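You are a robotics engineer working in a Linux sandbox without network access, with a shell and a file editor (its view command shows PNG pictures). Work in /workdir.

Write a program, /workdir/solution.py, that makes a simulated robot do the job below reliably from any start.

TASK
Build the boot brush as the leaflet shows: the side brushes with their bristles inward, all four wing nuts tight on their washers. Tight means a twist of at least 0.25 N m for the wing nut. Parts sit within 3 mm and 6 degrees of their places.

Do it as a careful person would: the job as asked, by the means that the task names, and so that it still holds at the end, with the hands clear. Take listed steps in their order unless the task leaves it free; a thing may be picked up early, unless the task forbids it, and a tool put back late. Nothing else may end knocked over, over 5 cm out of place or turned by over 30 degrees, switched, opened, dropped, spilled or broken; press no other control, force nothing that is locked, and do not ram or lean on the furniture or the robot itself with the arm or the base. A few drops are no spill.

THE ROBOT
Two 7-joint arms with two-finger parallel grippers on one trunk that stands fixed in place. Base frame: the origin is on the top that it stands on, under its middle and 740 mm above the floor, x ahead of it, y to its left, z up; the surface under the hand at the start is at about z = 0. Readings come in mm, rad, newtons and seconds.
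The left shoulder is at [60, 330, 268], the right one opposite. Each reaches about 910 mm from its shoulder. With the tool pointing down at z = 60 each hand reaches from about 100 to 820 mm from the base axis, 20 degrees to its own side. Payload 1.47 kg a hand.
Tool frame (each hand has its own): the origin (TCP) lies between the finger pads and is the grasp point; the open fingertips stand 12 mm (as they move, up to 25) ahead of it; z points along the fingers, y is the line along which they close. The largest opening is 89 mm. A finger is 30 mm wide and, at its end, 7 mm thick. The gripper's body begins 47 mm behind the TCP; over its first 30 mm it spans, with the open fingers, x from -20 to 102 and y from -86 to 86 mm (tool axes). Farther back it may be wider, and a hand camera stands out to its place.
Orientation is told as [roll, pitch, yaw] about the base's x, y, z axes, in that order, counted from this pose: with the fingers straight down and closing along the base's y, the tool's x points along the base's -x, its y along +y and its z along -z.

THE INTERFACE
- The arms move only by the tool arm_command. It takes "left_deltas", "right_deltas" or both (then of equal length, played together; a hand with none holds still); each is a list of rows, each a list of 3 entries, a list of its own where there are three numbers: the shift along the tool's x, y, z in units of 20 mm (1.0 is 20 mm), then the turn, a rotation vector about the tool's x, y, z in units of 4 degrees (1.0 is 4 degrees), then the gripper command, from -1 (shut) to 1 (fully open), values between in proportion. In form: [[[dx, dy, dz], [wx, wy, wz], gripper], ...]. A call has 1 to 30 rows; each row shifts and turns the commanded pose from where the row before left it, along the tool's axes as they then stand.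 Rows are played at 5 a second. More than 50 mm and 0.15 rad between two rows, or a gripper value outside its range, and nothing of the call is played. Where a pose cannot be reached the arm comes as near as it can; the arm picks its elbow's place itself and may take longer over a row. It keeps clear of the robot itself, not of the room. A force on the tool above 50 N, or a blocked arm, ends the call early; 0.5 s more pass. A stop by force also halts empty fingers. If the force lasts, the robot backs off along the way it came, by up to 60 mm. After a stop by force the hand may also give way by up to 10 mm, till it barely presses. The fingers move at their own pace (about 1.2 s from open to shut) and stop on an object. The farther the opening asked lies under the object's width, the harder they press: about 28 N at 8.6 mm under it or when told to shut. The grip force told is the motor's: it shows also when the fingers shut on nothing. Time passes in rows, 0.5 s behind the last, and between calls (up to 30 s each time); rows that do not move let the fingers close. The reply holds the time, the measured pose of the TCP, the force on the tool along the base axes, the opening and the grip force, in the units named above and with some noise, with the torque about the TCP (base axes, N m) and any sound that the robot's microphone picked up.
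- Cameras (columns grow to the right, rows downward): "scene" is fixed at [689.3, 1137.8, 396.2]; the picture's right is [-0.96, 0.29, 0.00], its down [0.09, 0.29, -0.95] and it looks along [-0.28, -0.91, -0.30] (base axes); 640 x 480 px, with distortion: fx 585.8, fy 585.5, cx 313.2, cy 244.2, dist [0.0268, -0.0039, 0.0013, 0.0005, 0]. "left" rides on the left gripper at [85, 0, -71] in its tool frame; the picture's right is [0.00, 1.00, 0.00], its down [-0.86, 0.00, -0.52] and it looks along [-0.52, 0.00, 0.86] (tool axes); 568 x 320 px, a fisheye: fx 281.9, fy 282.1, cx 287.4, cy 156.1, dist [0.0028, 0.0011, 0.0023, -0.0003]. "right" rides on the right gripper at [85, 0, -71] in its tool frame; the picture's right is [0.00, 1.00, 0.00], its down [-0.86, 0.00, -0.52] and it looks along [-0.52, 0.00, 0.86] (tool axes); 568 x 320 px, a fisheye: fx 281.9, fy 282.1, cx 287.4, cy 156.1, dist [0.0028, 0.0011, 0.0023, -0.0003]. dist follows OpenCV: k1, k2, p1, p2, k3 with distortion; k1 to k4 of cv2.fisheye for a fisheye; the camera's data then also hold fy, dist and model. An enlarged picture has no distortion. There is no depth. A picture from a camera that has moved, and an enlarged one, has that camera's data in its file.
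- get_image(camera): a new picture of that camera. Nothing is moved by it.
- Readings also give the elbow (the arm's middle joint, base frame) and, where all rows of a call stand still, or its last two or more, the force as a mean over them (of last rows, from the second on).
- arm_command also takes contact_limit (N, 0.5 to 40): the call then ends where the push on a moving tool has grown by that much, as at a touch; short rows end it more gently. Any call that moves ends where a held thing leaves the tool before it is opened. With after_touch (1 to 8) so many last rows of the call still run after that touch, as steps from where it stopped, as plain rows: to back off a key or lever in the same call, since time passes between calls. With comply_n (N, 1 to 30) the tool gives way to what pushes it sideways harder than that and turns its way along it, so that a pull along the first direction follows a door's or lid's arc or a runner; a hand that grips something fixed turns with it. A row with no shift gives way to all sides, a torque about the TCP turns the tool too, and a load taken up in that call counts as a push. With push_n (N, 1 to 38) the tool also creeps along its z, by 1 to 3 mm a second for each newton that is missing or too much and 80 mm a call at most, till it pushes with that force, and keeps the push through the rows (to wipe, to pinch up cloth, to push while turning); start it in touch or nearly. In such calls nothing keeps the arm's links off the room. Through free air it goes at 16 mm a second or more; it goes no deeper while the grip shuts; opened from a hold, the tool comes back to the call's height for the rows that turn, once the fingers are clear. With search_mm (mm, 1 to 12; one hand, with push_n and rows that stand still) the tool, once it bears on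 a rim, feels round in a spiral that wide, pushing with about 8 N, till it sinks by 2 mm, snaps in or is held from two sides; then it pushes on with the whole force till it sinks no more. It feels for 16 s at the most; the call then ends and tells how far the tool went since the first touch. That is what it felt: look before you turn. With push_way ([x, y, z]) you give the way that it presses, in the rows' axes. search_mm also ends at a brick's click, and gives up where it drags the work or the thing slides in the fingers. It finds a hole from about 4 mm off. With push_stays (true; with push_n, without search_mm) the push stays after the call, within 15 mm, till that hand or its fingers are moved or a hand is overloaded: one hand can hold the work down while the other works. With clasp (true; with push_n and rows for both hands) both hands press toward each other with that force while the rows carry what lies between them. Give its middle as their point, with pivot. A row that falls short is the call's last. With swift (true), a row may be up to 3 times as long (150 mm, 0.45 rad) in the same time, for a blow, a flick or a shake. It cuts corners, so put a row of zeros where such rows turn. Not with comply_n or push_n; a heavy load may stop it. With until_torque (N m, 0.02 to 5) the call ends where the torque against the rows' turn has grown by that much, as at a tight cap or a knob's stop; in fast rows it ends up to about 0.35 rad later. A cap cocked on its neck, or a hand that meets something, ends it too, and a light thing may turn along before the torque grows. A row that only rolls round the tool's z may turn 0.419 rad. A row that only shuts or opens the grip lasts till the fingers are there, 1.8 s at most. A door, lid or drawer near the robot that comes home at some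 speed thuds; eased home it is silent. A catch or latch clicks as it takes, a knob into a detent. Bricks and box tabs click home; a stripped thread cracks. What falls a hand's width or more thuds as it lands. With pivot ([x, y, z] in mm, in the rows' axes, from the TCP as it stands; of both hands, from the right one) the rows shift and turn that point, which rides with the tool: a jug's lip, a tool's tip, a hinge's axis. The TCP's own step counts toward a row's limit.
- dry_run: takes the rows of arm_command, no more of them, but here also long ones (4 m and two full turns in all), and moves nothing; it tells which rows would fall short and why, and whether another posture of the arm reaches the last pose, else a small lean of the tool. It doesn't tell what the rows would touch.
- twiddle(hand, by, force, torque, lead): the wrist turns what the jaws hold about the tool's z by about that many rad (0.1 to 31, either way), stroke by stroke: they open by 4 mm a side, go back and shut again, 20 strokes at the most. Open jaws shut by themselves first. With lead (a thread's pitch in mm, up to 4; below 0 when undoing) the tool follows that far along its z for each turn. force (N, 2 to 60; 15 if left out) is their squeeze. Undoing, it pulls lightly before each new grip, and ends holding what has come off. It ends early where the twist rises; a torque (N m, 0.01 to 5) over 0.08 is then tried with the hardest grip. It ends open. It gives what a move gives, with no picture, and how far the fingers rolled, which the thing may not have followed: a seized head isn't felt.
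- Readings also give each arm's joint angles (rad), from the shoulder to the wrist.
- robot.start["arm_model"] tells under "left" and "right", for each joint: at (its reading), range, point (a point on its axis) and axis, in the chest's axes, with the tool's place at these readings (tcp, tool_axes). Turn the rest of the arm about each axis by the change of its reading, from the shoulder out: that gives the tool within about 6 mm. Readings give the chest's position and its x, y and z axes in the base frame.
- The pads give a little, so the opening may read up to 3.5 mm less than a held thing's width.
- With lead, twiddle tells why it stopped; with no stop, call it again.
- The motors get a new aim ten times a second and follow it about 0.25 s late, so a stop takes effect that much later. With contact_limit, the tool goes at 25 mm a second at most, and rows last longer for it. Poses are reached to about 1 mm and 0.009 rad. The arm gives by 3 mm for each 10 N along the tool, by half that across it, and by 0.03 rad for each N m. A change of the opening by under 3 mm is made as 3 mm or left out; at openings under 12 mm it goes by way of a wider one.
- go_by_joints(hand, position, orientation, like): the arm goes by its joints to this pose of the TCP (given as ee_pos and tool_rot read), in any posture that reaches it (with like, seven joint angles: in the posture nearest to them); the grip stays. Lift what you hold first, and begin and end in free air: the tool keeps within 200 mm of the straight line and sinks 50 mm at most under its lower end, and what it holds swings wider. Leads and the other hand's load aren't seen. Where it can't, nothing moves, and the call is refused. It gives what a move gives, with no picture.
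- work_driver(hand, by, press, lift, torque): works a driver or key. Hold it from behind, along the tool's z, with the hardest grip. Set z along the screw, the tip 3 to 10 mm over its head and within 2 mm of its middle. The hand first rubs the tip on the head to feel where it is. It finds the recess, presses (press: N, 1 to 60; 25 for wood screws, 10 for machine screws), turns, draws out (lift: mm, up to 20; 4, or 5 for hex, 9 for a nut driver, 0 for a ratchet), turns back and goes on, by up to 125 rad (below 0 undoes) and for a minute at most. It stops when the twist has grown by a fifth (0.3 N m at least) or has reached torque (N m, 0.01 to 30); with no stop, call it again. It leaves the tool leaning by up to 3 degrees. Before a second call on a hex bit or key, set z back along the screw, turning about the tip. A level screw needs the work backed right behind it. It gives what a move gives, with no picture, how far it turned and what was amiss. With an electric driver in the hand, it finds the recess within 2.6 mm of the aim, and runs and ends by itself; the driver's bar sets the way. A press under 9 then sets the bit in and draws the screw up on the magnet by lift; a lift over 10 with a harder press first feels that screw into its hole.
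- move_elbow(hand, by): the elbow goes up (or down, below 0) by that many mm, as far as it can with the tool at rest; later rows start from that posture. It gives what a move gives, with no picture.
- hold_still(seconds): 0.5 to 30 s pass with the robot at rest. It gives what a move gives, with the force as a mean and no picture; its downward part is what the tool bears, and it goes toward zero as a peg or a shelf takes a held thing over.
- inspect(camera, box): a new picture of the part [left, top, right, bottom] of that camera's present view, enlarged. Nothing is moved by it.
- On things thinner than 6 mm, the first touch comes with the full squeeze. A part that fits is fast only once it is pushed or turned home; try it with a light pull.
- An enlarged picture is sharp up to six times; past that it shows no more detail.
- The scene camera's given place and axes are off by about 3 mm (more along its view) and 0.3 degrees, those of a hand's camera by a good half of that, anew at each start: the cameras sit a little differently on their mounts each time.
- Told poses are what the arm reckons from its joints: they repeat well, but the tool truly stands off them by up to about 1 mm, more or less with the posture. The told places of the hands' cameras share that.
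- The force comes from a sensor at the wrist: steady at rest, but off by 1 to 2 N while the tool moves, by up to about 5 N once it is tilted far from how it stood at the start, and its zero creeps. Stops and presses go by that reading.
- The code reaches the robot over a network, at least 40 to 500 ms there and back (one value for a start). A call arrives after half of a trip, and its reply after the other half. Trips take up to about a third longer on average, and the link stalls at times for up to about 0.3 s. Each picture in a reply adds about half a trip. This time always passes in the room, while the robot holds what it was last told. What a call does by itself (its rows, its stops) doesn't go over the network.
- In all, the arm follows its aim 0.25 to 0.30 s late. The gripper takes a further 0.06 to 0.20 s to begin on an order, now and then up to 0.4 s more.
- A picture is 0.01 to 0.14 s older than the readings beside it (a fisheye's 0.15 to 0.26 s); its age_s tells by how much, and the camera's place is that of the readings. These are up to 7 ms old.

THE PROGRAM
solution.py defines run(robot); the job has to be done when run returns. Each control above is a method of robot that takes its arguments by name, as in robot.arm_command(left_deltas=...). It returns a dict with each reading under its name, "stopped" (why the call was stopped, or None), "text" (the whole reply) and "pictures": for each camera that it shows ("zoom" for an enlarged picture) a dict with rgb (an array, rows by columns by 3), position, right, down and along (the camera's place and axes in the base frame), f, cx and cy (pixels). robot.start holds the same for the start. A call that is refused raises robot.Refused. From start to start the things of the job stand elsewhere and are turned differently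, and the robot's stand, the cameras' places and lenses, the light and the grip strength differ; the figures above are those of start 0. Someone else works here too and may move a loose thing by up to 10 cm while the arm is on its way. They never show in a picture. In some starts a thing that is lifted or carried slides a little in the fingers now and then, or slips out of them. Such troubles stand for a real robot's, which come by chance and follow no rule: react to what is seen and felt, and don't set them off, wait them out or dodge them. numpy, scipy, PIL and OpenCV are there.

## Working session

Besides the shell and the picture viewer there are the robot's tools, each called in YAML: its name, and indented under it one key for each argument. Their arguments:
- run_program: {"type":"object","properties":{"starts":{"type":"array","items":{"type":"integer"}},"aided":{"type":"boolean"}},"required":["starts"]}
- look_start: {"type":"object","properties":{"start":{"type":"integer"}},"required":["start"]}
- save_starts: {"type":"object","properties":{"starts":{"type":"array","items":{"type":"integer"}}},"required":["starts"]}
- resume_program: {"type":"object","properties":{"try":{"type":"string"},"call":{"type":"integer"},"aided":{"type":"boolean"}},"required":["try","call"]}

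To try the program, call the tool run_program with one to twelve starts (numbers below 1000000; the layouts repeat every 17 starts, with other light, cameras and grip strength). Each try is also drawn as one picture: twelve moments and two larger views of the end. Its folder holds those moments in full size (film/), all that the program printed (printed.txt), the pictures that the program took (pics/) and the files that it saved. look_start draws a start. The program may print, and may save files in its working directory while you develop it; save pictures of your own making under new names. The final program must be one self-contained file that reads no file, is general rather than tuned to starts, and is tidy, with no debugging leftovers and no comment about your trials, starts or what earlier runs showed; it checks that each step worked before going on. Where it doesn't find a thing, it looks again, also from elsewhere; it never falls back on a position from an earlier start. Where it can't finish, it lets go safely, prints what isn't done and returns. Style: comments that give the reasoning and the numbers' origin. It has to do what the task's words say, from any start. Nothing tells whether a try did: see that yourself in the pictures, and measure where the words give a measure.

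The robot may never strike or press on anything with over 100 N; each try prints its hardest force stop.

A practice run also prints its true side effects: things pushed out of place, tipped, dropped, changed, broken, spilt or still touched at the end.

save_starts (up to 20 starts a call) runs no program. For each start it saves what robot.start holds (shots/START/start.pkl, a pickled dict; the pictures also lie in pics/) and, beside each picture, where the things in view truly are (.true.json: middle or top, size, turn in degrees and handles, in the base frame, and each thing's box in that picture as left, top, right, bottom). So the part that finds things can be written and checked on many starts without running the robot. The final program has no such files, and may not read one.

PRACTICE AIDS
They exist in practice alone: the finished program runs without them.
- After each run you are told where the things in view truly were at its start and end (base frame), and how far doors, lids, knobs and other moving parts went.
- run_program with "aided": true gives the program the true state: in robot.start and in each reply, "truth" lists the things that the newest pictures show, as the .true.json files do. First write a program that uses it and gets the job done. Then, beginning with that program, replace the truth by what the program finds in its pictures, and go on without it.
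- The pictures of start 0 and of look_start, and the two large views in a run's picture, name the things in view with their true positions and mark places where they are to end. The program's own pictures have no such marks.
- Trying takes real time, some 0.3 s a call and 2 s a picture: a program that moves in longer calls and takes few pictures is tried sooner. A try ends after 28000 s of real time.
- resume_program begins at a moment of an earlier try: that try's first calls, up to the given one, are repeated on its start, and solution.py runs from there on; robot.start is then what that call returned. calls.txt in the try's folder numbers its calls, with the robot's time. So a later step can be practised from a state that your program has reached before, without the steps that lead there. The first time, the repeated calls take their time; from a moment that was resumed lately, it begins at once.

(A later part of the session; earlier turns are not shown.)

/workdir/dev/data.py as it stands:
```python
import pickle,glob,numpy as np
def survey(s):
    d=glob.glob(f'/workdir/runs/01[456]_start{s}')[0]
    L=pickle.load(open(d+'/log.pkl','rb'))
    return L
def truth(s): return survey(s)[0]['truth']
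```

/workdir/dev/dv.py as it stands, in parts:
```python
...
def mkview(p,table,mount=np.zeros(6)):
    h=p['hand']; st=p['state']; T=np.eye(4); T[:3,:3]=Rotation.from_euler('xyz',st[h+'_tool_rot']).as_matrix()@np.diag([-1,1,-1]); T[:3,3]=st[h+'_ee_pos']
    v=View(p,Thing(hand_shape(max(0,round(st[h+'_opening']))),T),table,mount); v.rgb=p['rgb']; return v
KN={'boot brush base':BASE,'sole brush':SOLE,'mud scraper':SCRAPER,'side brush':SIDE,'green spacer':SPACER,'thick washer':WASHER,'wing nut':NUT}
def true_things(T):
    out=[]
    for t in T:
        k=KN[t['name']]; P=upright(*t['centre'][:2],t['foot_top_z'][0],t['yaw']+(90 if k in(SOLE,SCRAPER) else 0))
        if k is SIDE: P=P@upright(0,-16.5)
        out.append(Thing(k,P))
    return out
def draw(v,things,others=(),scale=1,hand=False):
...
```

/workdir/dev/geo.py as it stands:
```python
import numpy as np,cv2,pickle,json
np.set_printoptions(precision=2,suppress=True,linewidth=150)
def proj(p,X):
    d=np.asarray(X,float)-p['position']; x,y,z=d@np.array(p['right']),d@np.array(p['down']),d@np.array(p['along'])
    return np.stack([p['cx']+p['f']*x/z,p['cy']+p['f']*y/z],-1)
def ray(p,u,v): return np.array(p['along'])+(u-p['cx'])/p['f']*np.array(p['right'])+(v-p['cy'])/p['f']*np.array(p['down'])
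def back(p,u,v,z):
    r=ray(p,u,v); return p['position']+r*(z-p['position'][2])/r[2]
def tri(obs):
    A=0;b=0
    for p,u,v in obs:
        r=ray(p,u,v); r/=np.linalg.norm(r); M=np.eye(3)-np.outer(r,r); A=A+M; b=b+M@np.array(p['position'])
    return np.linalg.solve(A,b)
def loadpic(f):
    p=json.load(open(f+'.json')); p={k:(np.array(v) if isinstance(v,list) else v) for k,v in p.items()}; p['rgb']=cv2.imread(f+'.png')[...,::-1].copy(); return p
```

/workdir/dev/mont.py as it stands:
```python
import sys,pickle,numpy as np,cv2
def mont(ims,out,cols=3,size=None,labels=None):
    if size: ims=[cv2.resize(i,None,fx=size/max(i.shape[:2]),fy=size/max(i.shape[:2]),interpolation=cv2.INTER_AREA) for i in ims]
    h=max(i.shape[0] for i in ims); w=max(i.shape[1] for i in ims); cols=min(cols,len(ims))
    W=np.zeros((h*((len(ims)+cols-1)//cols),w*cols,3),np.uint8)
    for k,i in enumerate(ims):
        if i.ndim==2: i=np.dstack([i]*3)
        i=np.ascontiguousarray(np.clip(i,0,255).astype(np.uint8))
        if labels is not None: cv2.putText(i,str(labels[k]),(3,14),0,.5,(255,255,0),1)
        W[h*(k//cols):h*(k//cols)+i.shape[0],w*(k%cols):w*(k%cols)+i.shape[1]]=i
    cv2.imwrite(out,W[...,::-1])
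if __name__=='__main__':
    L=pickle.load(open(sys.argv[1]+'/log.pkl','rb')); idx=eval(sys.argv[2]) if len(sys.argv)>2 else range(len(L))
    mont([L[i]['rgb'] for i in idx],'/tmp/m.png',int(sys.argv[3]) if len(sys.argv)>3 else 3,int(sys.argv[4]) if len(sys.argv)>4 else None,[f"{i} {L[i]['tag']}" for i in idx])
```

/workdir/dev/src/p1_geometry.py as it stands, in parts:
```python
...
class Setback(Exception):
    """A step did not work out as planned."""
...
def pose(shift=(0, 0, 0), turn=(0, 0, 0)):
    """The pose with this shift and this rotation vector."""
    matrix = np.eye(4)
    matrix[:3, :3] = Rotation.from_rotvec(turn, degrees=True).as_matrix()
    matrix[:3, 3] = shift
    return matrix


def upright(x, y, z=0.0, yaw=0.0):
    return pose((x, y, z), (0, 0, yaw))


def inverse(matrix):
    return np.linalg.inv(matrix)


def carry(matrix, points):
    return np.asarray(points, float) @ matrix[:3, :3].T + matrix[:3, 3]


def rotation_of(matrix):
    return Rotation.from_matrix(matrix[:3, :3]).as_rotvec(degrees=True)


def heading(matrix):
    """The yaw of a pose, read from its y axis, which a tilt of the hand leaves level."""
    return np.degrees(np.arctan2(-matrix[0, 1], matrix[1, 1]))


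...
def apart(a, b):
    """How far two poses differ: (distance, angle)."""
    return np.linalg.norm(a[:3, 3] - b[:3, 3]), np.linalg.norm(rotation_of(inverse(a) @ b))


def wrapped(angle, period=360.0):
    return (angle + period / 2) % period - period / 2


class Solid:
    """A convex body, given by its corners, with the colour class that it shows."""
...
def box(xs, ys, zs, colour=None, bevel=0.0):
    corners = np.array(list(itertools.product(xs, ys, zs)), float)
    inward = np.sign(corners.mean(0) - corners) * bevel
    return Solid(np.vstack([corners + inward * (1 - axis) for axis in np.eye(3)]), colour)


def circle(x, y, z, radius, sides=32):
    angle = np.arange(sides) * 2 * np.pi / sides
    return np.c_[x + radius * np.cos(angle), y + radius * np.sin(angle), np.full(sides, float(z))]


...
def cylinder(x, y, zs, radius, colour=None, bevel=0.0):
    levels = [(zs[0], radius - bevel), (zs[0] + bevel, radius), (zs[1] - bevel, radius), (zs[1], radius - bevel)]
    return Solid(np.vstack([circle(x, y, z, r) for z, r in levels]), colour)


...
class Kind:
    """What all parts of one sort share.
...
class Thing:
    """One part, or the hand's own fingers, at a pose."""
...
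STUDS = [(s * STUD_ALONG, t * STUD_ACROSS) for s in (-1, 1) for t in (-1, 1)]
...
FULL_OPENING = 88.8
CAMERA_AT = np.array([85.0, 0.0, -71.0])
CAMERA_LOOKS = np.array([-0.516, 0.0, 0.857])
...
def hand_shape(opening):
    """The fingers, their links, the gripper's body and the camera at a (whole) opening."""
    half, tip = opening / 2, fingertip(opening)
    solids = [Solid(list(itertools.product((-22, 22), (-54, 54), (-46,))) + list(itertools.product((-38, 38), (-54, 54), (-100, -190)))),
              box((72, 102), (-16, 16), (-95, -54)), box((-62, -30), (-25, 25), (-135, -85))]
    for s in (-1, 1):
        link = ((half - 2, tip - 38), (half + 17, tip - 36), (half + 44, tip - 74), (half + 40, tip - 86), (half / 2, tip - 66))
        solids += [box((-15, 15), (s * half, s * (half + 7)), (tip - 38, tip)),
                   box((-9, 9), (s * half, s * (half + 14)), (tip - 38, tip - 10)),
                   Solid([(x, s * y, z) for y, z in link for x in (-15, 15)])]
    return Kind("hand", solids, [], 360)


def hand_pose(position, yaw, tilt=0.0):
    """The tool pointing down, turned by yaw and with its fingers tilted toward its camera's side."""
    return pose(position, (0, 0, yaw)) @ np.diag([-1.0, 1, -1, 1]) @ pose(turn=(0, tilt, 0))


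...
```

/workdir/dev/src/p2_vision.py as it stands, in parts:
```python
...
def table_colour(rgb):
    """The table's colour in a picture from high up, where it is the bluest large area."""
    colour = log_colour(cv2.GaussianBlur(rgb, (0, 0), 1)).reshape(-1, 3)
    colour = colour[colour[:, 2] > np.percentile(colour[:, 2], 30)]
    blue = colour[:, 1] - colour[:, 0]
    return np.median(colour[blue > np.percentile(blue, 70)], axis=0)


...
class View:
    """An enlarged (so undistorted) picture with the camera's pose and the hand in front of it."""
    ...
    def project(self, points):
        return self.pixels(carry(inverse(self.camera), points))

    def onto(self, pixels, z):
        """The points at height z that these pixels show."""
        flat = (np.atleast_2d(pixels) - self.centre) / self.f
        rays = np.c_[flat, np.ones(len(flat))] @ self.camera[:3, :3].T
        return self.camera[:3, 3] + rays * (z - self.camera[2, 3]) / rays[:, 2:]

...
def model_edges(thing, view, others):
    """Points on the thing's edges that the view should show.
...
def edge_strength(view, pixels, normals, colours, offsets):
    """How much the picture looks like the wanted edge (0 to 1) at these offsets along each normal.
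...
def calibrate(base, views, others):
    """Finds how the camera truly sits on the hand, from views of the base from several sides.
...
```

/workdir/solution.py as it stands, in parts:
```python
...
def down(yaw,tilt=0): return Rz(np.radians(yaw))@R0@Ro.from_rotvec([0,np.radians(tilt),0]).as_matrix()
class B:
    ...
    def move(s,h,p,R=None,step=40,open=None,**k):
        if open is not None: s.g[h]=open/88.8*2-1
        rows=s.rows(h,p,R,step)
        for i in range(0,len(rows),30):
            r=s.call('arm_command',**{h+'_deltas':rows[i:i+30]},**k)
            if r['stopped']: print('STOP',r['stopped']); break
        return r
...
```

View /tmp/m.png

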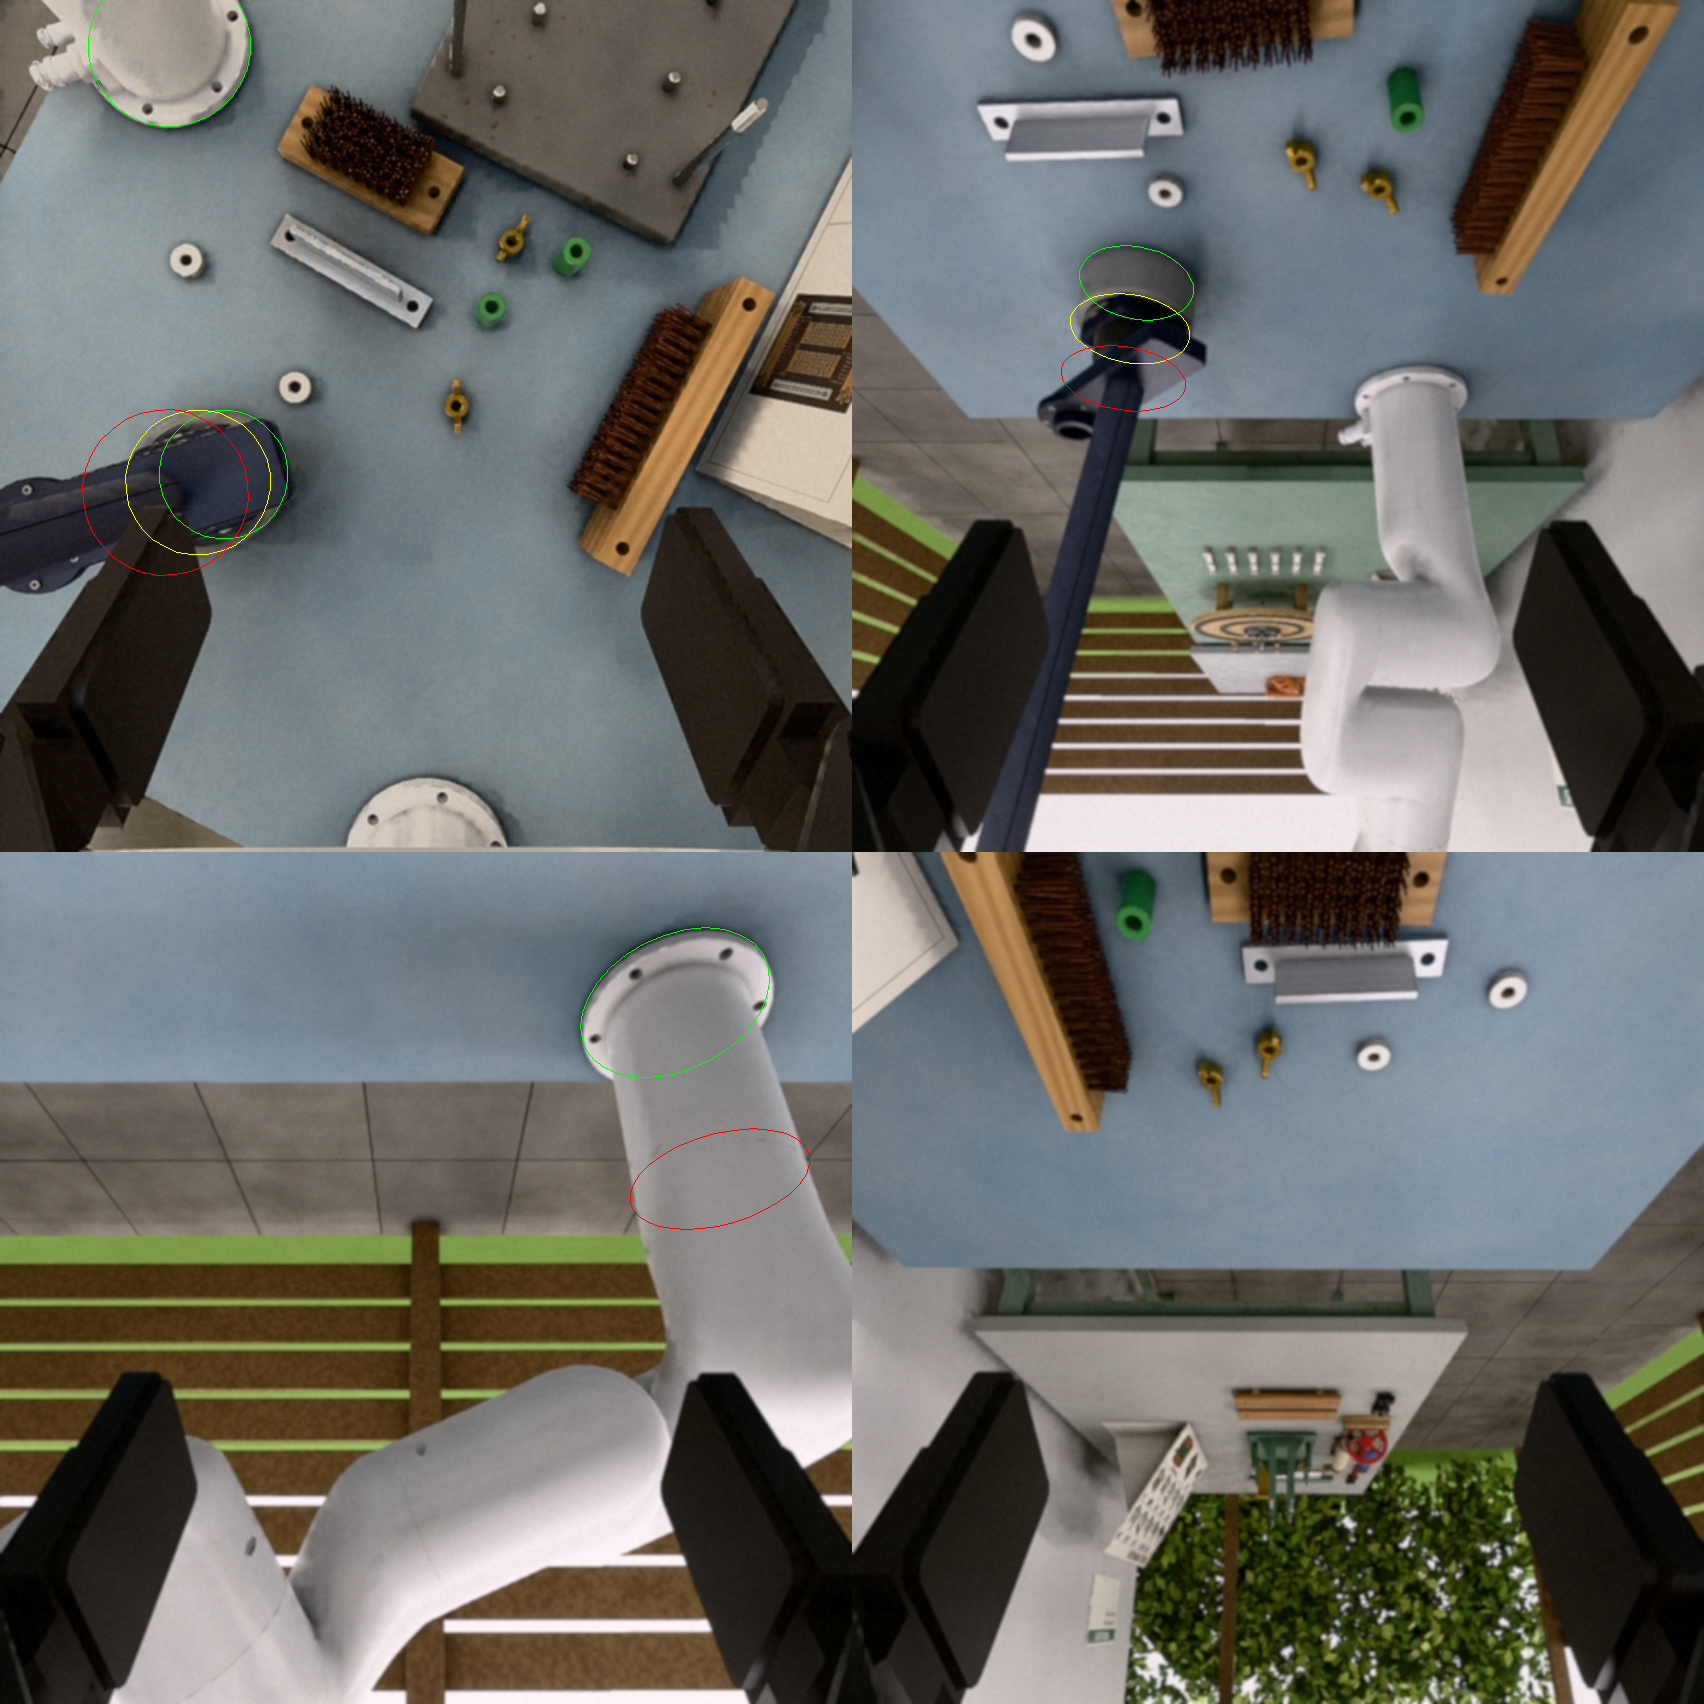

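```bash
cd /workdir; cat > /tmp/t.py <<'E'
exec(open('/workdir/dev/dv.py').read())
from geo import tri
L=survey(9); v=mkview(L[12],np.zeros(3)); L3=pickle.load(open('runs/003_start0/log.pkl','rb')); w=mkview(L3[5],np.zeros(3))
for z in (70,85,100): print(z,v.onto(np.array([[272,420],[293,497],[160,447],[185,545],[0,490],[0,590],[180,495]])/1.5,z)[:,:2].round().tolist())
for z in (70,85,100): print(z,w.onto(np.array([[1168-852,335],[1205-852,358],[1140-852,400],[1038-852,408],[1127-852,378]])/1.5,z)[:,:2].round().tolist())
print(tri([(L[12],272/1.5,420/1.5),(L3[5],(1168-852)/1.5,335/1.5)]),tri([(L[12],293/1.5,497/1.5),(L3[5],(1205-852)/1.5,358/1.5)]))
# leaflet plane by feature matching
L=survey(12); sift=cv2.SIFT_create(); P=[]
for i,j in((4,6),(6,7),(7,9),(6,16),(2,4)):
    a,b=L[i],L[j]; ka,da=sift.detectAndCompute(a['rgb'],None); kb,db=sift.detectAndCompute(b['rgb'],None)
    for m,n in cv2.BFMatcher().knnMatch(da,db,2):
        if m.distance<.6*n.distance:
            X=tri([(a,*ka[m.queryIdx].pt),(b,*kb[m.trainIdx].pt)])
            if np.linalg.norm(mkview(a,np.zeros(3)).project(X)-ka[m.queryIdx].pt)<3: P.append(X)
P=np.array(P); v_=(P[:,1]-P[:,0])*.7071; k=(v_<(249-395)*.7071-170)&(P[:,2]>5)&(P[:,2]<300); A=np.c_[P[k,:2],np.ones(k.sum())]
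c=np.linalg.lstsq(A,P[k,2],rcond=None)[0]; print(k.sum(),c,np.degrees(np.arctan(1/np.hypot(*c[:2]))),np.abs(A@c-P[k,2]).mean(),P[k,2].max())
E
python3 /tmp/t.py
```

```text
70 [[67.0, 24.0], [65.0, -28.0], [-9.0, 30.0], [-12.0, -36.0], [-117.0, 34.0], [-137.0, -28.0], [-6.0, -4.0]]
85 [[71.0, 23.0], [69.0, -27.0], [-2.0, 28.0], [-5.0, -35.0], [-106.0, 33.0], [-125.0, -27.0], [1.0, -4.0]]
100 [[74.0, 22.0], [73.0, -26.0], [5.0, 27.0], [2.0, -34.0], [-95.0, 31.0], [-113.0, -26.0], [8.0, -4.0]]
70 [[42.0, -10.0], [37.0, -52.0], [-62.0, -54.0], [-146.0, 7.0], [-37.0, -23.0]]
85 [[59.0, 2.0], [55.0, -38.0], [-39.0, -40.0], [-119.0, 18.0], [-16.0, -11.0]]
100 [[77.0, 13.0], [73.0, -25.0], [-17.0, -26.0], [-92.0, 29.0], [6.0, 1.0]]
[ 78.52  19.08 104.47] [ 72.21 -25.63  99.25]
41 [   0.26   -0.09 -109.66] 74.65418333158904 13.583272157968445 89.1509920002017
```

```bash
cd /workdir; cat > /tmp/t.py <<'E'
exec(open('/workdir/dev/dv.py').read())
from geo import tri
for s in (0,12,13):
    L=survey(s); sift=cv2.SIFT_create(); P=[]; idx=[2,4,6,7,8,9,14,16,17,18,19,20]; K={i:sift.detectAndCompute(L[i]['rgb'],None) for i in idx}; c0=L[0]['truth'][0]['centre']
    for i,j in itertools.combinations(idx,2):
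        a,b=L[i],L[j]
        if np.linalg.norm(a['position']-b['position'])<80: continue
        (ka,da),(kb,db)=K[i],K[j]; va=mkview(a,np.zeros(3))
        for m,n in cv2.BFMatcher().knnMatch(da,db,2):
            if m.distance<.65*n.distance:
                X=tri([(a,*ka[m.queryIdx].pt),(b,*kb[m.trainIdx].pt)])
                if np.linalg.norm(va.project(X)-ka[m.queryIdx].pt)<2.5: P.append(X)
    P=np.array(P); v_=(P[:,1]-P[:,0]-c0[1]+c0[0])*.7071; P=P[(v_<-190)&(P[:,2]>0)&(P[:,2]<330)]; A=np.c_[P[:,:2],np.ones(len(P))]; best=None; rng=np.random.default_rng(0)
    for _ in range(2000):
        k=rng.choice(len(P),3,False); c=np.linalg.lstsq(A[k],P[k,2],rcond=None)[0]; i=np.abs(A@c-P[:,2])<6
        if best is None or i.sum()>best.sum(): best=i
    c=np.linalg.lstsq(A[best],P[best,2],rcond=None)[0]; print(len(P),best.sum(),c,'lean',np.degrees(np.arctan(1/np.hypot(*c[:2]))),P[best,2].min(),P[best,2].max(),'v at z=0',(c@[c0[0],c0[1],1])/np.hypot(*c[:2]))
E
python3 /tmp/t.py
```

```text
234 138 [   1.13   -1.05 -545.65] lean 33.01780157680664 2.8486879719309326 80.62949197376673 v at z=0 -212.780436893135
173 119 [   1.23   -1.06 -575.42] lean 31.70099466754093 12.839987347446097 90.39179603380963 v at z=0 -218.46006628703816
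43 26 [   0.97   -1.01 -476.61] lean 35.52366192749246 3.039412273835749 84.96794073663446 v at z=0 -251.875180538959
```

```bash
cd /workdir; python3 - <<'E'
f='dev/src/p1_geometry.py'; s=open(f).read()
a=s.index("    solids = [Solid(list(itertools.product((-22"); b=s.index("        solids += [box((-15, 15)")
s=s[:a]+'''    body = [(s * x, t * 52, z) for x, z in ((22, -46), (38, -110), (38, -190)) for s in (-1, 1) for t in (-1, 1)]
    camera = [(x, y, z) for x, z in ((71, -80), (94, -64), (107, -88), (84, -102)) for y in (-14, 14)]
    solids = [Solid(body), Solid(camera), box((-57, -30), (-16, 16), (-122, -84))]
    for s in (-1, 1):
        link = ((half - 2, tip - 38), (half + 17, tip - 36), (half + 47, tip - 74), (half + 40, tip - 88), (half / 2, tip - 66))
'''+s[b:]
open(f,'w').write(s)
E
cat > dev/src/p4_arm.py <<'E'
# --------------------------------------------------------------------------
# The arms
# --------------------------------------------------------------------------

TRAVEL_Z = 245.0        # of the TCP: the bottom of a carried side brush clears the wing nuts by 60 mm
ROW_SHIFT, ROW_TURN = 40.0, 7.5                          # per row, a little under what a row may do
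WRIST_STOP = 25.0       # the last joint ends where the camera faces the shoulder; keep this far from there


def steps_to(start, goal, stride=ROW_SHIFT, twist=ROW_TURN):
    """The poses of a straight move, one per row."""
    distance, angle = apart(start, goal)
    count = int(max(1, np.ceil(distance / stride), np.ceil(angle / twist)))
    turn = rotation_of(inverse(start) @ goal)
    path = []
    for share in np.arange(1, count + 1) / count:
        step = start @ pose(turn=turn * share)
        step[:3, 3] = start[:3, 3] + (goal[:3, 3] - start[:3, 3]) * share
        path.append(step)
    return path


def raised(tool, by):
    return upright(0, 0, by) @ tool


def at_height(tool, z):
    return raised(tool, z - tool[2, 3])


class Arm:
    """One arm.  Rows are steps from the commanded pose, so that pose is kept here as the aim."""

    def __init__(self, robot, side):
        self.robot, self.side = robot, side
        self.shoulder = np.add(robot.start["arm_model"][side]["point"][0], robot.start["chest position"])
        self.read(robot.start)
        self.aim, self.asked = self.tool, self.opening
        self.table = None                                 # the table's colour in this hand's camera
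        self.mount = np.zeros(6)                          # how the camera sits off its told place

    def read(self, reply):
        def reading(name):
            return np.array(reply[f"{self.side}_{name}"], float)

        self.tool = pose(reading("ee_pos"), Rotation.from_euler("xyz", reading("tool_rot")).as_rotvec(degrees=True))
        self.tool = self.tool @ np.diag([-1.0, 1, -1, 1])
        self.opening, self.force, self.torque = float(reading("opening")), reading("wrist_force"), reading("torque")

    # -- what the arm can do

    def bearing(self, position):
        return np.degrees(np.arctan2(*(np.asarray(position)[1::-1] - self.shoulder[1::-1])))

    def wind(self, tool):
        """How far the wrist is wound from its stop, 0 to 360."""
        return (heading(tool) - self.bearing(tool[:3, 3])) % 360

    def stretch(self, tool):
        """The distance from the shoulder to the wrist, which is 649 with the elbow straight.

        The wrist lies 247 behind the TCP and 76 beside the tool's axis.
        """
        shoulder = carry(inverse(tool), self.shoulder) + (0, 0, 247)
        return np.hypot(np.hypot(shoulder[0], shoulder[1]) - 76, shoulder[2])

    def suits(self, tool):
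        return WRIST_STOP <= self.wind(tool) <= 360 - WRIST_STOP and self.stretch(tool) < 635

    def swing(self, start, goal):
        """The poses of a move in which the wrist turns the way round that avoids its stop."""
        shift = goal[:3, 3] - start[:3, 3]
        turn = self.wind(goal) - self.wind(start) + wrapped(self.bearing(goal[:3, 3]) - self.bearing(start[:3, 3]))
        leans = [rotation_of(upright(0, 0, 0, -heading(end)) @ end @ np.diag([-1.0, 1, -1, 1])) for end in (start, goal)]
        angle = np.hypot(turn, np.linalg.norm(leans[1] - leans[0]))
        count = int(max(1, np.ceil(np.linalg.norm(shift) / ROW_SHIFT), np.ceil(angle / ROW_TURN)))
        return [pose(start[:3, 3] + shift * share, (0, 0, heading(start) + turn * share))
                @ pose(turn=leans[0] + (leans[1] - leans[0]) * share) @ np.diag([-1.0, 1, -1, 1])
                for share in np.arange(1, count + 1) / count]

    def route(self, start, goal):
        """Up to the travel height, across, and straight down."""
        top = max(TRAVEL_Z, goal[2, 3])
        leave = at_height(start, max(top, start[2, 3]))
        arrive = at_height(goal, top)
        legs = [steps_to(start, leave), self.swing(leave, arrive), steps_to(arrive, goal)]
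        return [step for leg, ends in zip(legs, ((start, leave), (leave, arrive), (arrive, goal)))
                if max(apart(*ends)) > 0.01 for step in leg] or [goal]

    def rows(self, path):
        moves = [inverse(a) @ b for a, b in zip([self.aim, *path], path)]
        grip = float(np.clip(2 * self.asked / FULL_OPENING - 1, -1, 1))
        return [[(move[:3, 3] / 20).tolist(), (rotation_of(move) / 4).tolist(), grip] for move in moves]

    def can_follow(self, path):
        """Asks the robot, which also knows its own body, whether it could follow the path."""
        picks = np.unique(np.linspace(0, len(path) - 1, 30).round().astype(int))
        reply = self.robot.dry_run(**{f"{self.side}_deltas": self.rows([path[i] for i in picks])})
        return "fall short" not in reply["text"]

    # -- moving

    def play(self, path, **options):
        """Plays the poses as rows; returns why the robot stopped early, or None."""
        for first in range(0, len(path), 30):
            part = path[first:first + 30]
            reply = self.robot.arm_command(**{f"{self.side}_deltas": self.rows(part)}, **options)
            self.read(reply)
            self.aim = part[-1]
            distance, angle = apart(self.aim, self.tool)
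            strayed = distance > 5 or angle > 3
            if reply["stopped"] or strayed or "push_n" in options:
                self.aim = self.tool                      # the robot goes on from where it came to
            if reply["stopped"] or (strayed and not options):
                return reply["stopped"] or "the arm fell short"
        return None

    def follow(self, path):
        """A move through free air, with a row at rest to let the arm arrive."""
        stopped = self.play(path + path[-1:])
        if stopped:
            raise Setback(f"the {self.side} arm stopped: {stopped}")

    def go(self, goal):
        self.follow(self.route(self.aim, goal))

    def shift(self, goal, stride=ROW_SHIFT):
        self.follow(steps_to(self.aim, goal, stride))

    def rise(self, z=TRAVEL_Z):
        if self.aim[2, 3] < z - 1:
            self.shift(at_height(self.aim, z))

    def settle(self, goal):
        """Goes to a pose nearby and trims the aim until the readings agree with it."""
        self.shift(goal)
        for _ in range(3):
            distance, angle = apart(goal, self.tool)
            if distance < 0.5 and angle < 0.15:
                break
            self.shift(self.aim @ inverse(self.tool) @ goal)

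    def grip(self, opening):
        self.asked = float(np.clip(opening, 0, FULL_OPENING))
        return self.play([self.aim])

    def rest(self, seconds=0.6):
        """Stands still, after which the force and torque are steady means."""
        self.read(self.robot.hold_still(seconds=seconds))

    # -- looking

    def hand(self):
        return Thing(hand_shape(int(np.clip(round(self.opening), 0, 89))), self.tool)

    def viewpoint(self, target, distance, wind, tilt):
        """The hand's pose from which the camera looks at the target from that far."""
        tool = hand_pose(target, 0)
        for _ in range(4):
            tool = hand_pose((0, 0, 0), self.bearing(tool[:3, 3]) + wind, tilt)
            tool[:3, 3] = target - carry(tool, CAMERA_AT + distance * CAMERA_LOOKS)
        return tool

    def look(self, points=None):
        """A picture of the largest square in view, or one enlarged on these points."""
        middle, half = np.array([287.0, 160.0]), 160.0
        if points is not None:
            seen = (carry(inverse(self.tool), points) - CAMERA_AT) @ np.c_[(0, 1, 0), np.cross(CAMERA_LOOKS, (0, 1, 0)), CAMERA_LOOKS]
            off_axis = np.linalg.norm(seen[:, :2], axis=1, keepdims=True) + 1e-9
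            fisheye = (287, 156) + 282 * np.arctan2(off_axis, seen[:, 2:]) * seen[:, :2] / off_axis
            low, high = fisheye.min(0), fisheye.max(0)
            half = float(np.clip((high - low).max() / 2 + 12, 47, 160))       # 47: six times enlarged
            middle = np.clip((low + high) / 2, (half + 60, half), (508 - half, 320 - half))
        reply = self.robot.inspect(camera=self.side, box=[*map(float, middle - half), *map(float, middle + half)])
        picture = reply["pictures"]["zoom"]
        if self.table is None:
            self.table = table_colour(picture["rgb"])
        return View(picture, self.hand(), self.table, self.mount)


E
cat > dev/hooks.py <<'E'

# ---- dev hooks
import pickle as _pk
np.set_printoptions(precision=2,suppress=True,linewidth=170)
LOG=[]; TAG=['']
_View_init=View.__init__
def _vi(self,picture,hand,table,mount):
    _View_init(self,picture,hand,table,mount); self.n=len(LOG)
    LOG.append(dict(picture={k:picture[k] for k in('rgb','f','cx','cy','right','down','along','position')},tool=hand.pose,opening=hand.kind.solids[3].corners[:,1].max()*-2,table=table,mount=np.array(mount),tag=TAG[0]))
View.__init__=_vi
def dump(): _pk.dump(LOG,open('log.pkl','wb'))
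E
cat > /tmp/e.py <<'E'
def run(robot):
    L,R=Arm(robot,'left'),Arm(robot,'right')
    T=robot.get_image(camera='scene')['truth']; c=np.array([*T[0]['centre'][:2],22.])
    for a in(L,R): a.rise(350)
    R.go(hand_pose((300,-300,350),190))
    for d,w,t in((430,180,31),(360,90,31),(325,40,0),(360,270,31),(325,200,0)):
        TAG[0]='c'; L.go(L.viewpoint(c,d,w,t)); L.look()
    for name,d,r in(('wing nut',200,22),('thick washer',200,14),('mud scraper',240,70),('sole brush',250,70),('side brush',300,110),('green spacer',260,20)):
        t=[t for t in T if t['name']==name][name=='green spacer']; X=np.array(t['centre'],float); TAG[0]=name
        for w,tilt in((30,0),(75,31),(120,0),(165,0),(210,31),(255,0),(300,0),(330,15)):
            g=L.viewpoint(X,d,w,tilt)
            ok=L.suits(g); ok2=L.can_follow(L.route(L.aim,g))
            if ok!=ok2: print(name,w,ok,ok2,L.stretch(g))
            if ok and ok2: L.go(g); L.look(circle(*X,r))
    TAG[0]='base'
    for w,tilt in((30,0),(120,-10),(210,10),(300,0)):
        L.go(L.viewpoint(c,320,w,tilt)); L.look()
        for du,dv in STUDS: L.look(circle(c[0]+(du-dv)*.7071,c[1]+(du+dv)*.7071,80,50))
    dump()
    rng=np.random.default_rng(0)
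    for k in range(6):
        g=hand_pose((400+rng.uniform(-90,90),230+rng.uniform(-90,90),200),rng.uniform(60,280)); L.go(g)
        for i in range(4):
            e=inverse(g)@L.tool; print(k,i,e[:3,3],rotation_of(e)); L.shift(L.aim@inverse(L.tool)@g)
    L.go(hand_pose((380,560,350),215))
    R.go(hand_pose((200,50,TRAVEL_Z),250))
    for p in((97,17),(74,48),(55,90),(25,166),(137,219),(102,20)):
        s=''
        for tilt in(0,-15):
            for yaw in range(0,360,30):
                g=hand_pose((*p,26),yaw,tilt); s+='.' if not R.suits(g) else 'Y' if R.can_follow(R.route(R.aim,g)) else 'n'
            s+=' '
        print(p,s)
    print(robot.dry_run(right_deltas=[[[0,0,0],[0,0,0],1]])['text'])
E
cat dev/src/p*.py dev/hooks.py /tmp/e.py > solution.py
```

```text
(no output)
```

run_program:
  starts: [17]
  aided: true

```text
start 17: the program ran to its end; ended at 401 s after 339 calls; force stops 0; side effects: none; picture: runs/018_start17/film.png
truly, at the start (base frame, mm): boot brush base middle [407.0, 230.0, 66.0], turned -135.0 degrees; sole brush middle [540.0, 398.0, 22.0], turned -136.0 degrees; mud scraper middle [571.0, 452.0, 20.0], turned -132.0 degrees; side brush middle [701.0, 326.0, 25.0], turned 46.0 degrees; sole brush middle [249.0, 109.0, 22.0], turned -129.0 degrees; mud scraper middle [117.0, 125.0, 20.0], turned -133.0 degrees; side brush middle [317.0, -91.0, 25.0], turned 41.0 degrees; green spacer middle [587.0, 189.0, 18.0], turned -129.0 degrees; thick washer middle [506.0, 547.0, 4.0], turned -132.0 degrees; green spacer middle [626.0, 331.0, 18.0], turned -157.0 degrees; thick washer middle [606.0, 528.0, 4.0], turned -127.0 degrees; green spacer middle [435.0, 40.0, 18.0], turned -122.0 degrees; thick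 washer middle [107.0, 50.0, 4.0], turned -125.0 degrees; green spacer middle [281.0, -5.0, 18.0], turned -111.0 degrees; thick washer middle [145.0, 172.0, 4.0], turned -157.0 degrees; wing nut middle [708.0, 455.0, 11.0], turned -122.0 degrees
truly, at the end (base frame, mm): boot brush base middle [407.0, 230.0, 66.0], turned -135.0 degrees; sole brush middle [540.0, 398.0, 22.0], turned -136.0 degrees; mud scraper middle [571.0, 452.0, 20.0], turned -132.0 degrees; side brush middle [701.0, 326.0, 25.0], turned 46.0 degrees; sole brush middle [249.0, 109.0, 22.0], turned -129.0 degrees; mud scraper middle [117.0, 125.0, 20.0], turned -133.0 degrees; side brush middle [317.0, -91.0, 25.0], turned 41.0 degrees; green spacer middle [587.0, 189.0, 18.0], turned -129.0 degrees; thick washer middle [506.0, 547.0, 4.0], turned -132.0 degrees; green spacer middle [626.0, 331.0, 18.0], turned -157.0 degrees; thick washer middle [606.0, 528.0, 4.0], turned -127.0 degrees; green spacer middle [435.0, 40.0, 18.0], turned -122.0 degrees; thick washer middle [107.0, 50.0, 4.0], turned -125.0 degrees; green spacer middle [281.0, -5.0, 18.0], turned -111.0 degrees; thick washer middle [145.0, 172.0, 4.0], turned -157.0 degrees; wing nut middle [708.0, 455.0, 11.0], turned -122.0 degrees
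side brush 75 False True 644.0373615433328
side brush 330 False True 642.0410978247544
0 0 [0.39 0.01 0.4 ] [-0.17 -0.23 -0.37]
0 1 [0.43 0.11 0.3 ] [-0.11 -0.17  0.09]
0 2 [-0.66 -0.22  0.4 ] [0.29 0.4  0.14]
0 3 [ 0.58 -0.06 -1.  ] [-0.11 -0.17  0.14]
1 0 [-0.9  -0.64 -0.3 ] [ 0.    0.23 -0.19]
1 1 [-0.03 -0.27 -0.2 ] [ 0.17 -0.23 -0.13]
1 2 [-0.03 -0.27 -0.1 ] [ 0.    0.29 -0.07]
1 3 [-0.25  0.27  0.2 ] [ 0.    0.29 -0.07]
2 0 [-1.   -0.28  0.7 ] [-0.   -0.4  -0.31]
2 1 [-0.19  0.41 -0.6 ] [0.23 0.4  0.2 ]
2 2 [ 0.1  -0.59  0.6 ] [-0.   -0.29 -0.31]
2 3 [ 0.51  0.81 -0.6 ] [-0.17  0.11  0.2 ]
3 0 [-0.16  1.03  0.7 ] [-0.11  0.06 -0.42]
3 1 [-0.08 -0.05 -0.7 ] [-0.11  0.11 -0.02]
3 2 [ 0.23 -0.11  0.6 ] [-0.   -0.4  -0.02]
3 3 [-0.08 -0.05 -0.4 ] [-0.11  0.11 -0.02]
4 0 [ 0.64 -1.1   0.6 ] [ 0.4   0.11 -0.3 ]
4 1 [-0.3   0.46  0.5 ] [-0.23 -0.29 -0.19]
4 2 [-0.1   0.37 -0.5 ] [-0.12  0.23  0.33]
4 3 [ 0.54 -0.53  0.6 ] [ 0.4   0.11 -0.3 ]
5 0 [-1.31  0.59  0.1 ] [-0.   -0.11 -0.39]
5 1 [ 0.38 -0.13 -0.1 ] [0.   0.   0.13]
5 2 [ 0.28 -0.03  0.  ] [0.   0.   0.19]
5 3 [-0.53 -0.52  0.1 ] [ 0.    0.   -0.27]
(97, 17) nn..nYYYnnnY nn..nYYYnnnY 
(74, 48) Ynn.nnYYYnnn nnn.nnYYYnnn 
(55, 90) YYn.nnYYYYnn nnn.nnnYYYnn 
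(25, 166) nnY.YYnnnnnY nnY.YYnnnnnn 
(137, 219) nn..YYnnnnnn nn..YYYnnnnn 
(102, 20) nn..nYYYYnnY nn..nYYYYnnY 
every row is in reach
```

```bash
cd /workdir; cat >> dev/dv.py <<'E'
def lv(e,mount=None):
    v=View(e['picture'],Thing(hand_shape(int(round(e['opening']))),e['tool']),e['table'],e['mount'] if mount is None else mount); v.rgb=e['picture']['rgb']; v.tag=e['tag']; return v
def loadlog(r): return pickle.load(open(f'/workdir/runs/{r}/log.pkl','rb'))
E
cat > /tmp/dims.py <<'E'
exec(open('/workdir/dev/dv.py').read())
from scipy.optimize import minimize
L=loadlog('018_start17'); T=true_things(truth(0))
V=[lv(e) for e in L if e['tag']=='c']; m,b,sh=calibrate(T[0],V,T[1:]); print(m)
def wing(s,x0,z0,x1,z1,x2,z2,x3,z3,t,b):
    P=np.array([(6,z0),(x0,z0),(x1,z1),(x2,z2),(x3,z3),(6,8)]); c=P.mean(0); Q=P+(c-P)/np.linalg.norm(c-P,axis=1)[:,None]*b
    return Solid([(s*x,y,z) for x,z in P for y in(-t+b,t-b)]+[(s*x,y,z) for x,z in Q for y in(-t,t)],'brass')
M={
'side brush':(lambda a,t,h,hx,r,b,hy:Kind('',[box((-a,a),(-t,t),(0,h),'wood',b),box((-76,76),(t,44),(7,43),'bristle')],[circle(s*hx,hy,h,r) for s in(-1,1)],360),[110,12.5,50,95,4.6,.5,0]),
'sole brush':(lambda a,t,h,hx,r,b:Kind('',[box((-a,a),(-t,t),(0,h),'wood',b),box((-46,46),(-24,24),(h,43),'bristle')],[circle(s*hx,0,h,r) for s in(-1,1)],180),[65,27,16,54,4.6,.5]),
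'mud scraper':(lambda a,t,h,hx,r,b,l,w,H:Kind('',[box((-a,a),(-t,t),(0,h),'steel',b),box((-l,l),(-w,w),(h,H),'steel',.7)],[circle(s*hx,0,h,r) for s in(-1,1)],180),[65,13,5.5,54,4.6,.3,44.5,3,40]),
'green spacer':(lambda R,h,b,r:Kind('',[cylinder(0,0,(0,h),R,'green',b)],[circle(0,0,h,r)],0),[10,36,.7,5.5]),
'thick washer':(lambda R,h,b,r:Kind('',[cylinder(0,0,(0,h),R,'steel',b)],[circle(0,0,h,r)],0),[12,8,.7,5.5]),
'wing nut':(lambda R,h,b,r,*w:Kind('',[cylinder(0,0,(0,h),R,'brass',b)]+[wing(s,*w,.6) for s in(-1,1)],[circle(0,0,h,r)],180),[9,11,.7,4.5,9,2,20,11,19,22,14,22,2.5]),
'base':(lambda a,t,z0,z1,b,u1,u2,pv,ph,su,sv,sh,r,pb:Kind('',[box((-a,a),(-t,t),(z0,z1),'plate',b)]+[cylinder(s*u,q*pv,(z1,ph),r,'steel',pb) for u in(u1,u2) for s in(-1,1) for q in(-1,1)]+[cylinder(s*su,q*sv,(z1,sh),r,'steel',pb) for s in(-1,1) for q in(-1,1)],[],180),[135,110,6,22,1.5,36,100,54,34,95,92,131,4,1]),
}
name=sys.argv[1]; mk,p=M[name]; p=np.array(p,float)
V=[lv(e,m) for e in L if e['tag']==name]
if name=='base': V=V[1::2]
t=[t for t in T if t.kind is KN.get(name,BASE)][name=='green spacer']; t=Thing(mk(*p),t.pose); others=[o for o in T if np.linalg.norm(o.middle-t.middle)>25]
if name=='base': others=[]
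def score(k,poses):
    tot=0
    for v,P in zip(V,poses):
        pts,ways,col=model_edges(Thing(k,P),v,[])
        if len(pts)<3: continue
        W=carry(P,pts); px=v.project(W); r=v.project(carry(P,pts+.1*ways))-px; n=r[:,::-1]*(1,-1)/np.linalg.norm(r,axis=1)[:,None]
        off=np.tile(np.arange(-6,7)*w,(len(px),1)); tot+=(edge_strength(v,px,n,col,off)**2@np.exp(-.5*(np.arange(-6,7)/2.5)**2)).mean()
    return -tot
for it,w in enumerate((1.5,.8,.5,.5,.5,.5)):
    t,sh=fit(Thing(mk(*p),t.pose),V,others,[2,2,0,0,0,2*(t.kind.symmetry>0)],4 if it==0 else 1.5)
    poses=[fit(t,[v],others,[.3,.3,.3,0,0,.1*(t.kind.symmetry>0)],1.5)[0].pose for v in V]
    for i in range(len(p)):
        d=np.array([-.9,-.5,-.25,0,.25,.5,.9])*(2 if it==0 else 1 if it<3 else .5); sc=[score(mk(*(p+np.eye(len(p))[i]*x)),poses) if p[i]+x>0 or name=='side brush' and i==6 else 9 for x in d]; p[i]+=d[np.argmin(sc)]
    if it>3: print(name,p,sh)
mont([draw(v,[Thing(mk(*p),P)],(),1) for v,P in zip(V,poses)][:6],f'/tmp/d_{name[:3]}.png',3)
E
(for n in 'side brush' 'sole brush' 'mud scraper' 'wing nut'; do python3 /tmp/dims.py "$n"; done) & (for n in 'green spacer' 'thick washer' base; do python3 /tmp/dims.py "$n"; done); wait
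```

```text
[-0.37 -0.28  2.23 -0.1   0.07 -0.05]
side brush [109.75  13.    50.25  95.     4.5    0.5    0.5 ] 1.0
side brush [109.75  13.    50.25  95.     4.5    0.5    0.5 ] 1.0
[-0.37 -0.28  2.23 -0.1   0.07 -0.05]
green spacer [10.   35.25  0.07  4.38] 0.9415384615384615
green spacer [10.   35.25  0.07  4.38] 0.9403076923076923
[-0.37 -0.28  2.23 -0.1   0.07 -0.05]
sole brush [65.   27.   15.88 54.25  4.35  0.75] 0.997907949790795
sole brush [65.   27.   15.88 54.25  4.35  0.75] 0.997907949790795
[-0.37 -0.28  2.23 -0.1   0.07 -0.05]
thick washer [12.    7.12  0.07  4.5 ] 0.9473407056345445
thick washer [12.    7.    0.07  4.5 ] 0.942074776197999
[-0.37 -0.28  2.23 -0.1   0.07 -0.05]
mud scraper [65.12 13.    5.88 54.12  4.47  0.55 44.75  2.75 39.88] 0.9994182664339732
mud scraper [65.12 13.    5.75 54.12  4.47  0.43 44.75  2.75 39.88] 0.9994179278230501
[-0.37 -0.28  2.23 -0.1   0.07 -0.05]
wing nut [ 9.   11.38  0.2   4.38  8.38  0.22 19.5  11.12 19.75 20.88 14.12 21.88  2.38] 0.8815207780725022
wing nut [ 9.   11.38  0.2   4.38  8.5   0.1  19.5  11.12 19.75 20.75 14.12 21.88  2.38] 0.8796296296296297
[-0.37 -0.28  2.23 -0.1   0.07 -0.05]
base [135.   109.88   7.7   21.88   1.25  36.12 100.    53.88  34.25  95.    91.75 131.5    3.88   0.88] 0.9930670188180918
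base [135.   109.88   7.95  21.88   1.25  36.12 100.    53.88  34.25  95.    91.75 131.5    3.88   0.88] 0.993397160779135
```

```bash
cd /workdir; python3 -c "
import cv2,numpy as np
a=[cv2.imread(f'/tmp/d_{n}.png') for n in('win','thi','gre','sid')]
cv2.imwrite('/tmp/m.png',np.vstack([a[0],a[1][:568]])); cv2.imwrite('/tmp/m2.png',np.vstack([a[2][:568],a[3][:568]]))"
```

```text
(no output)
```

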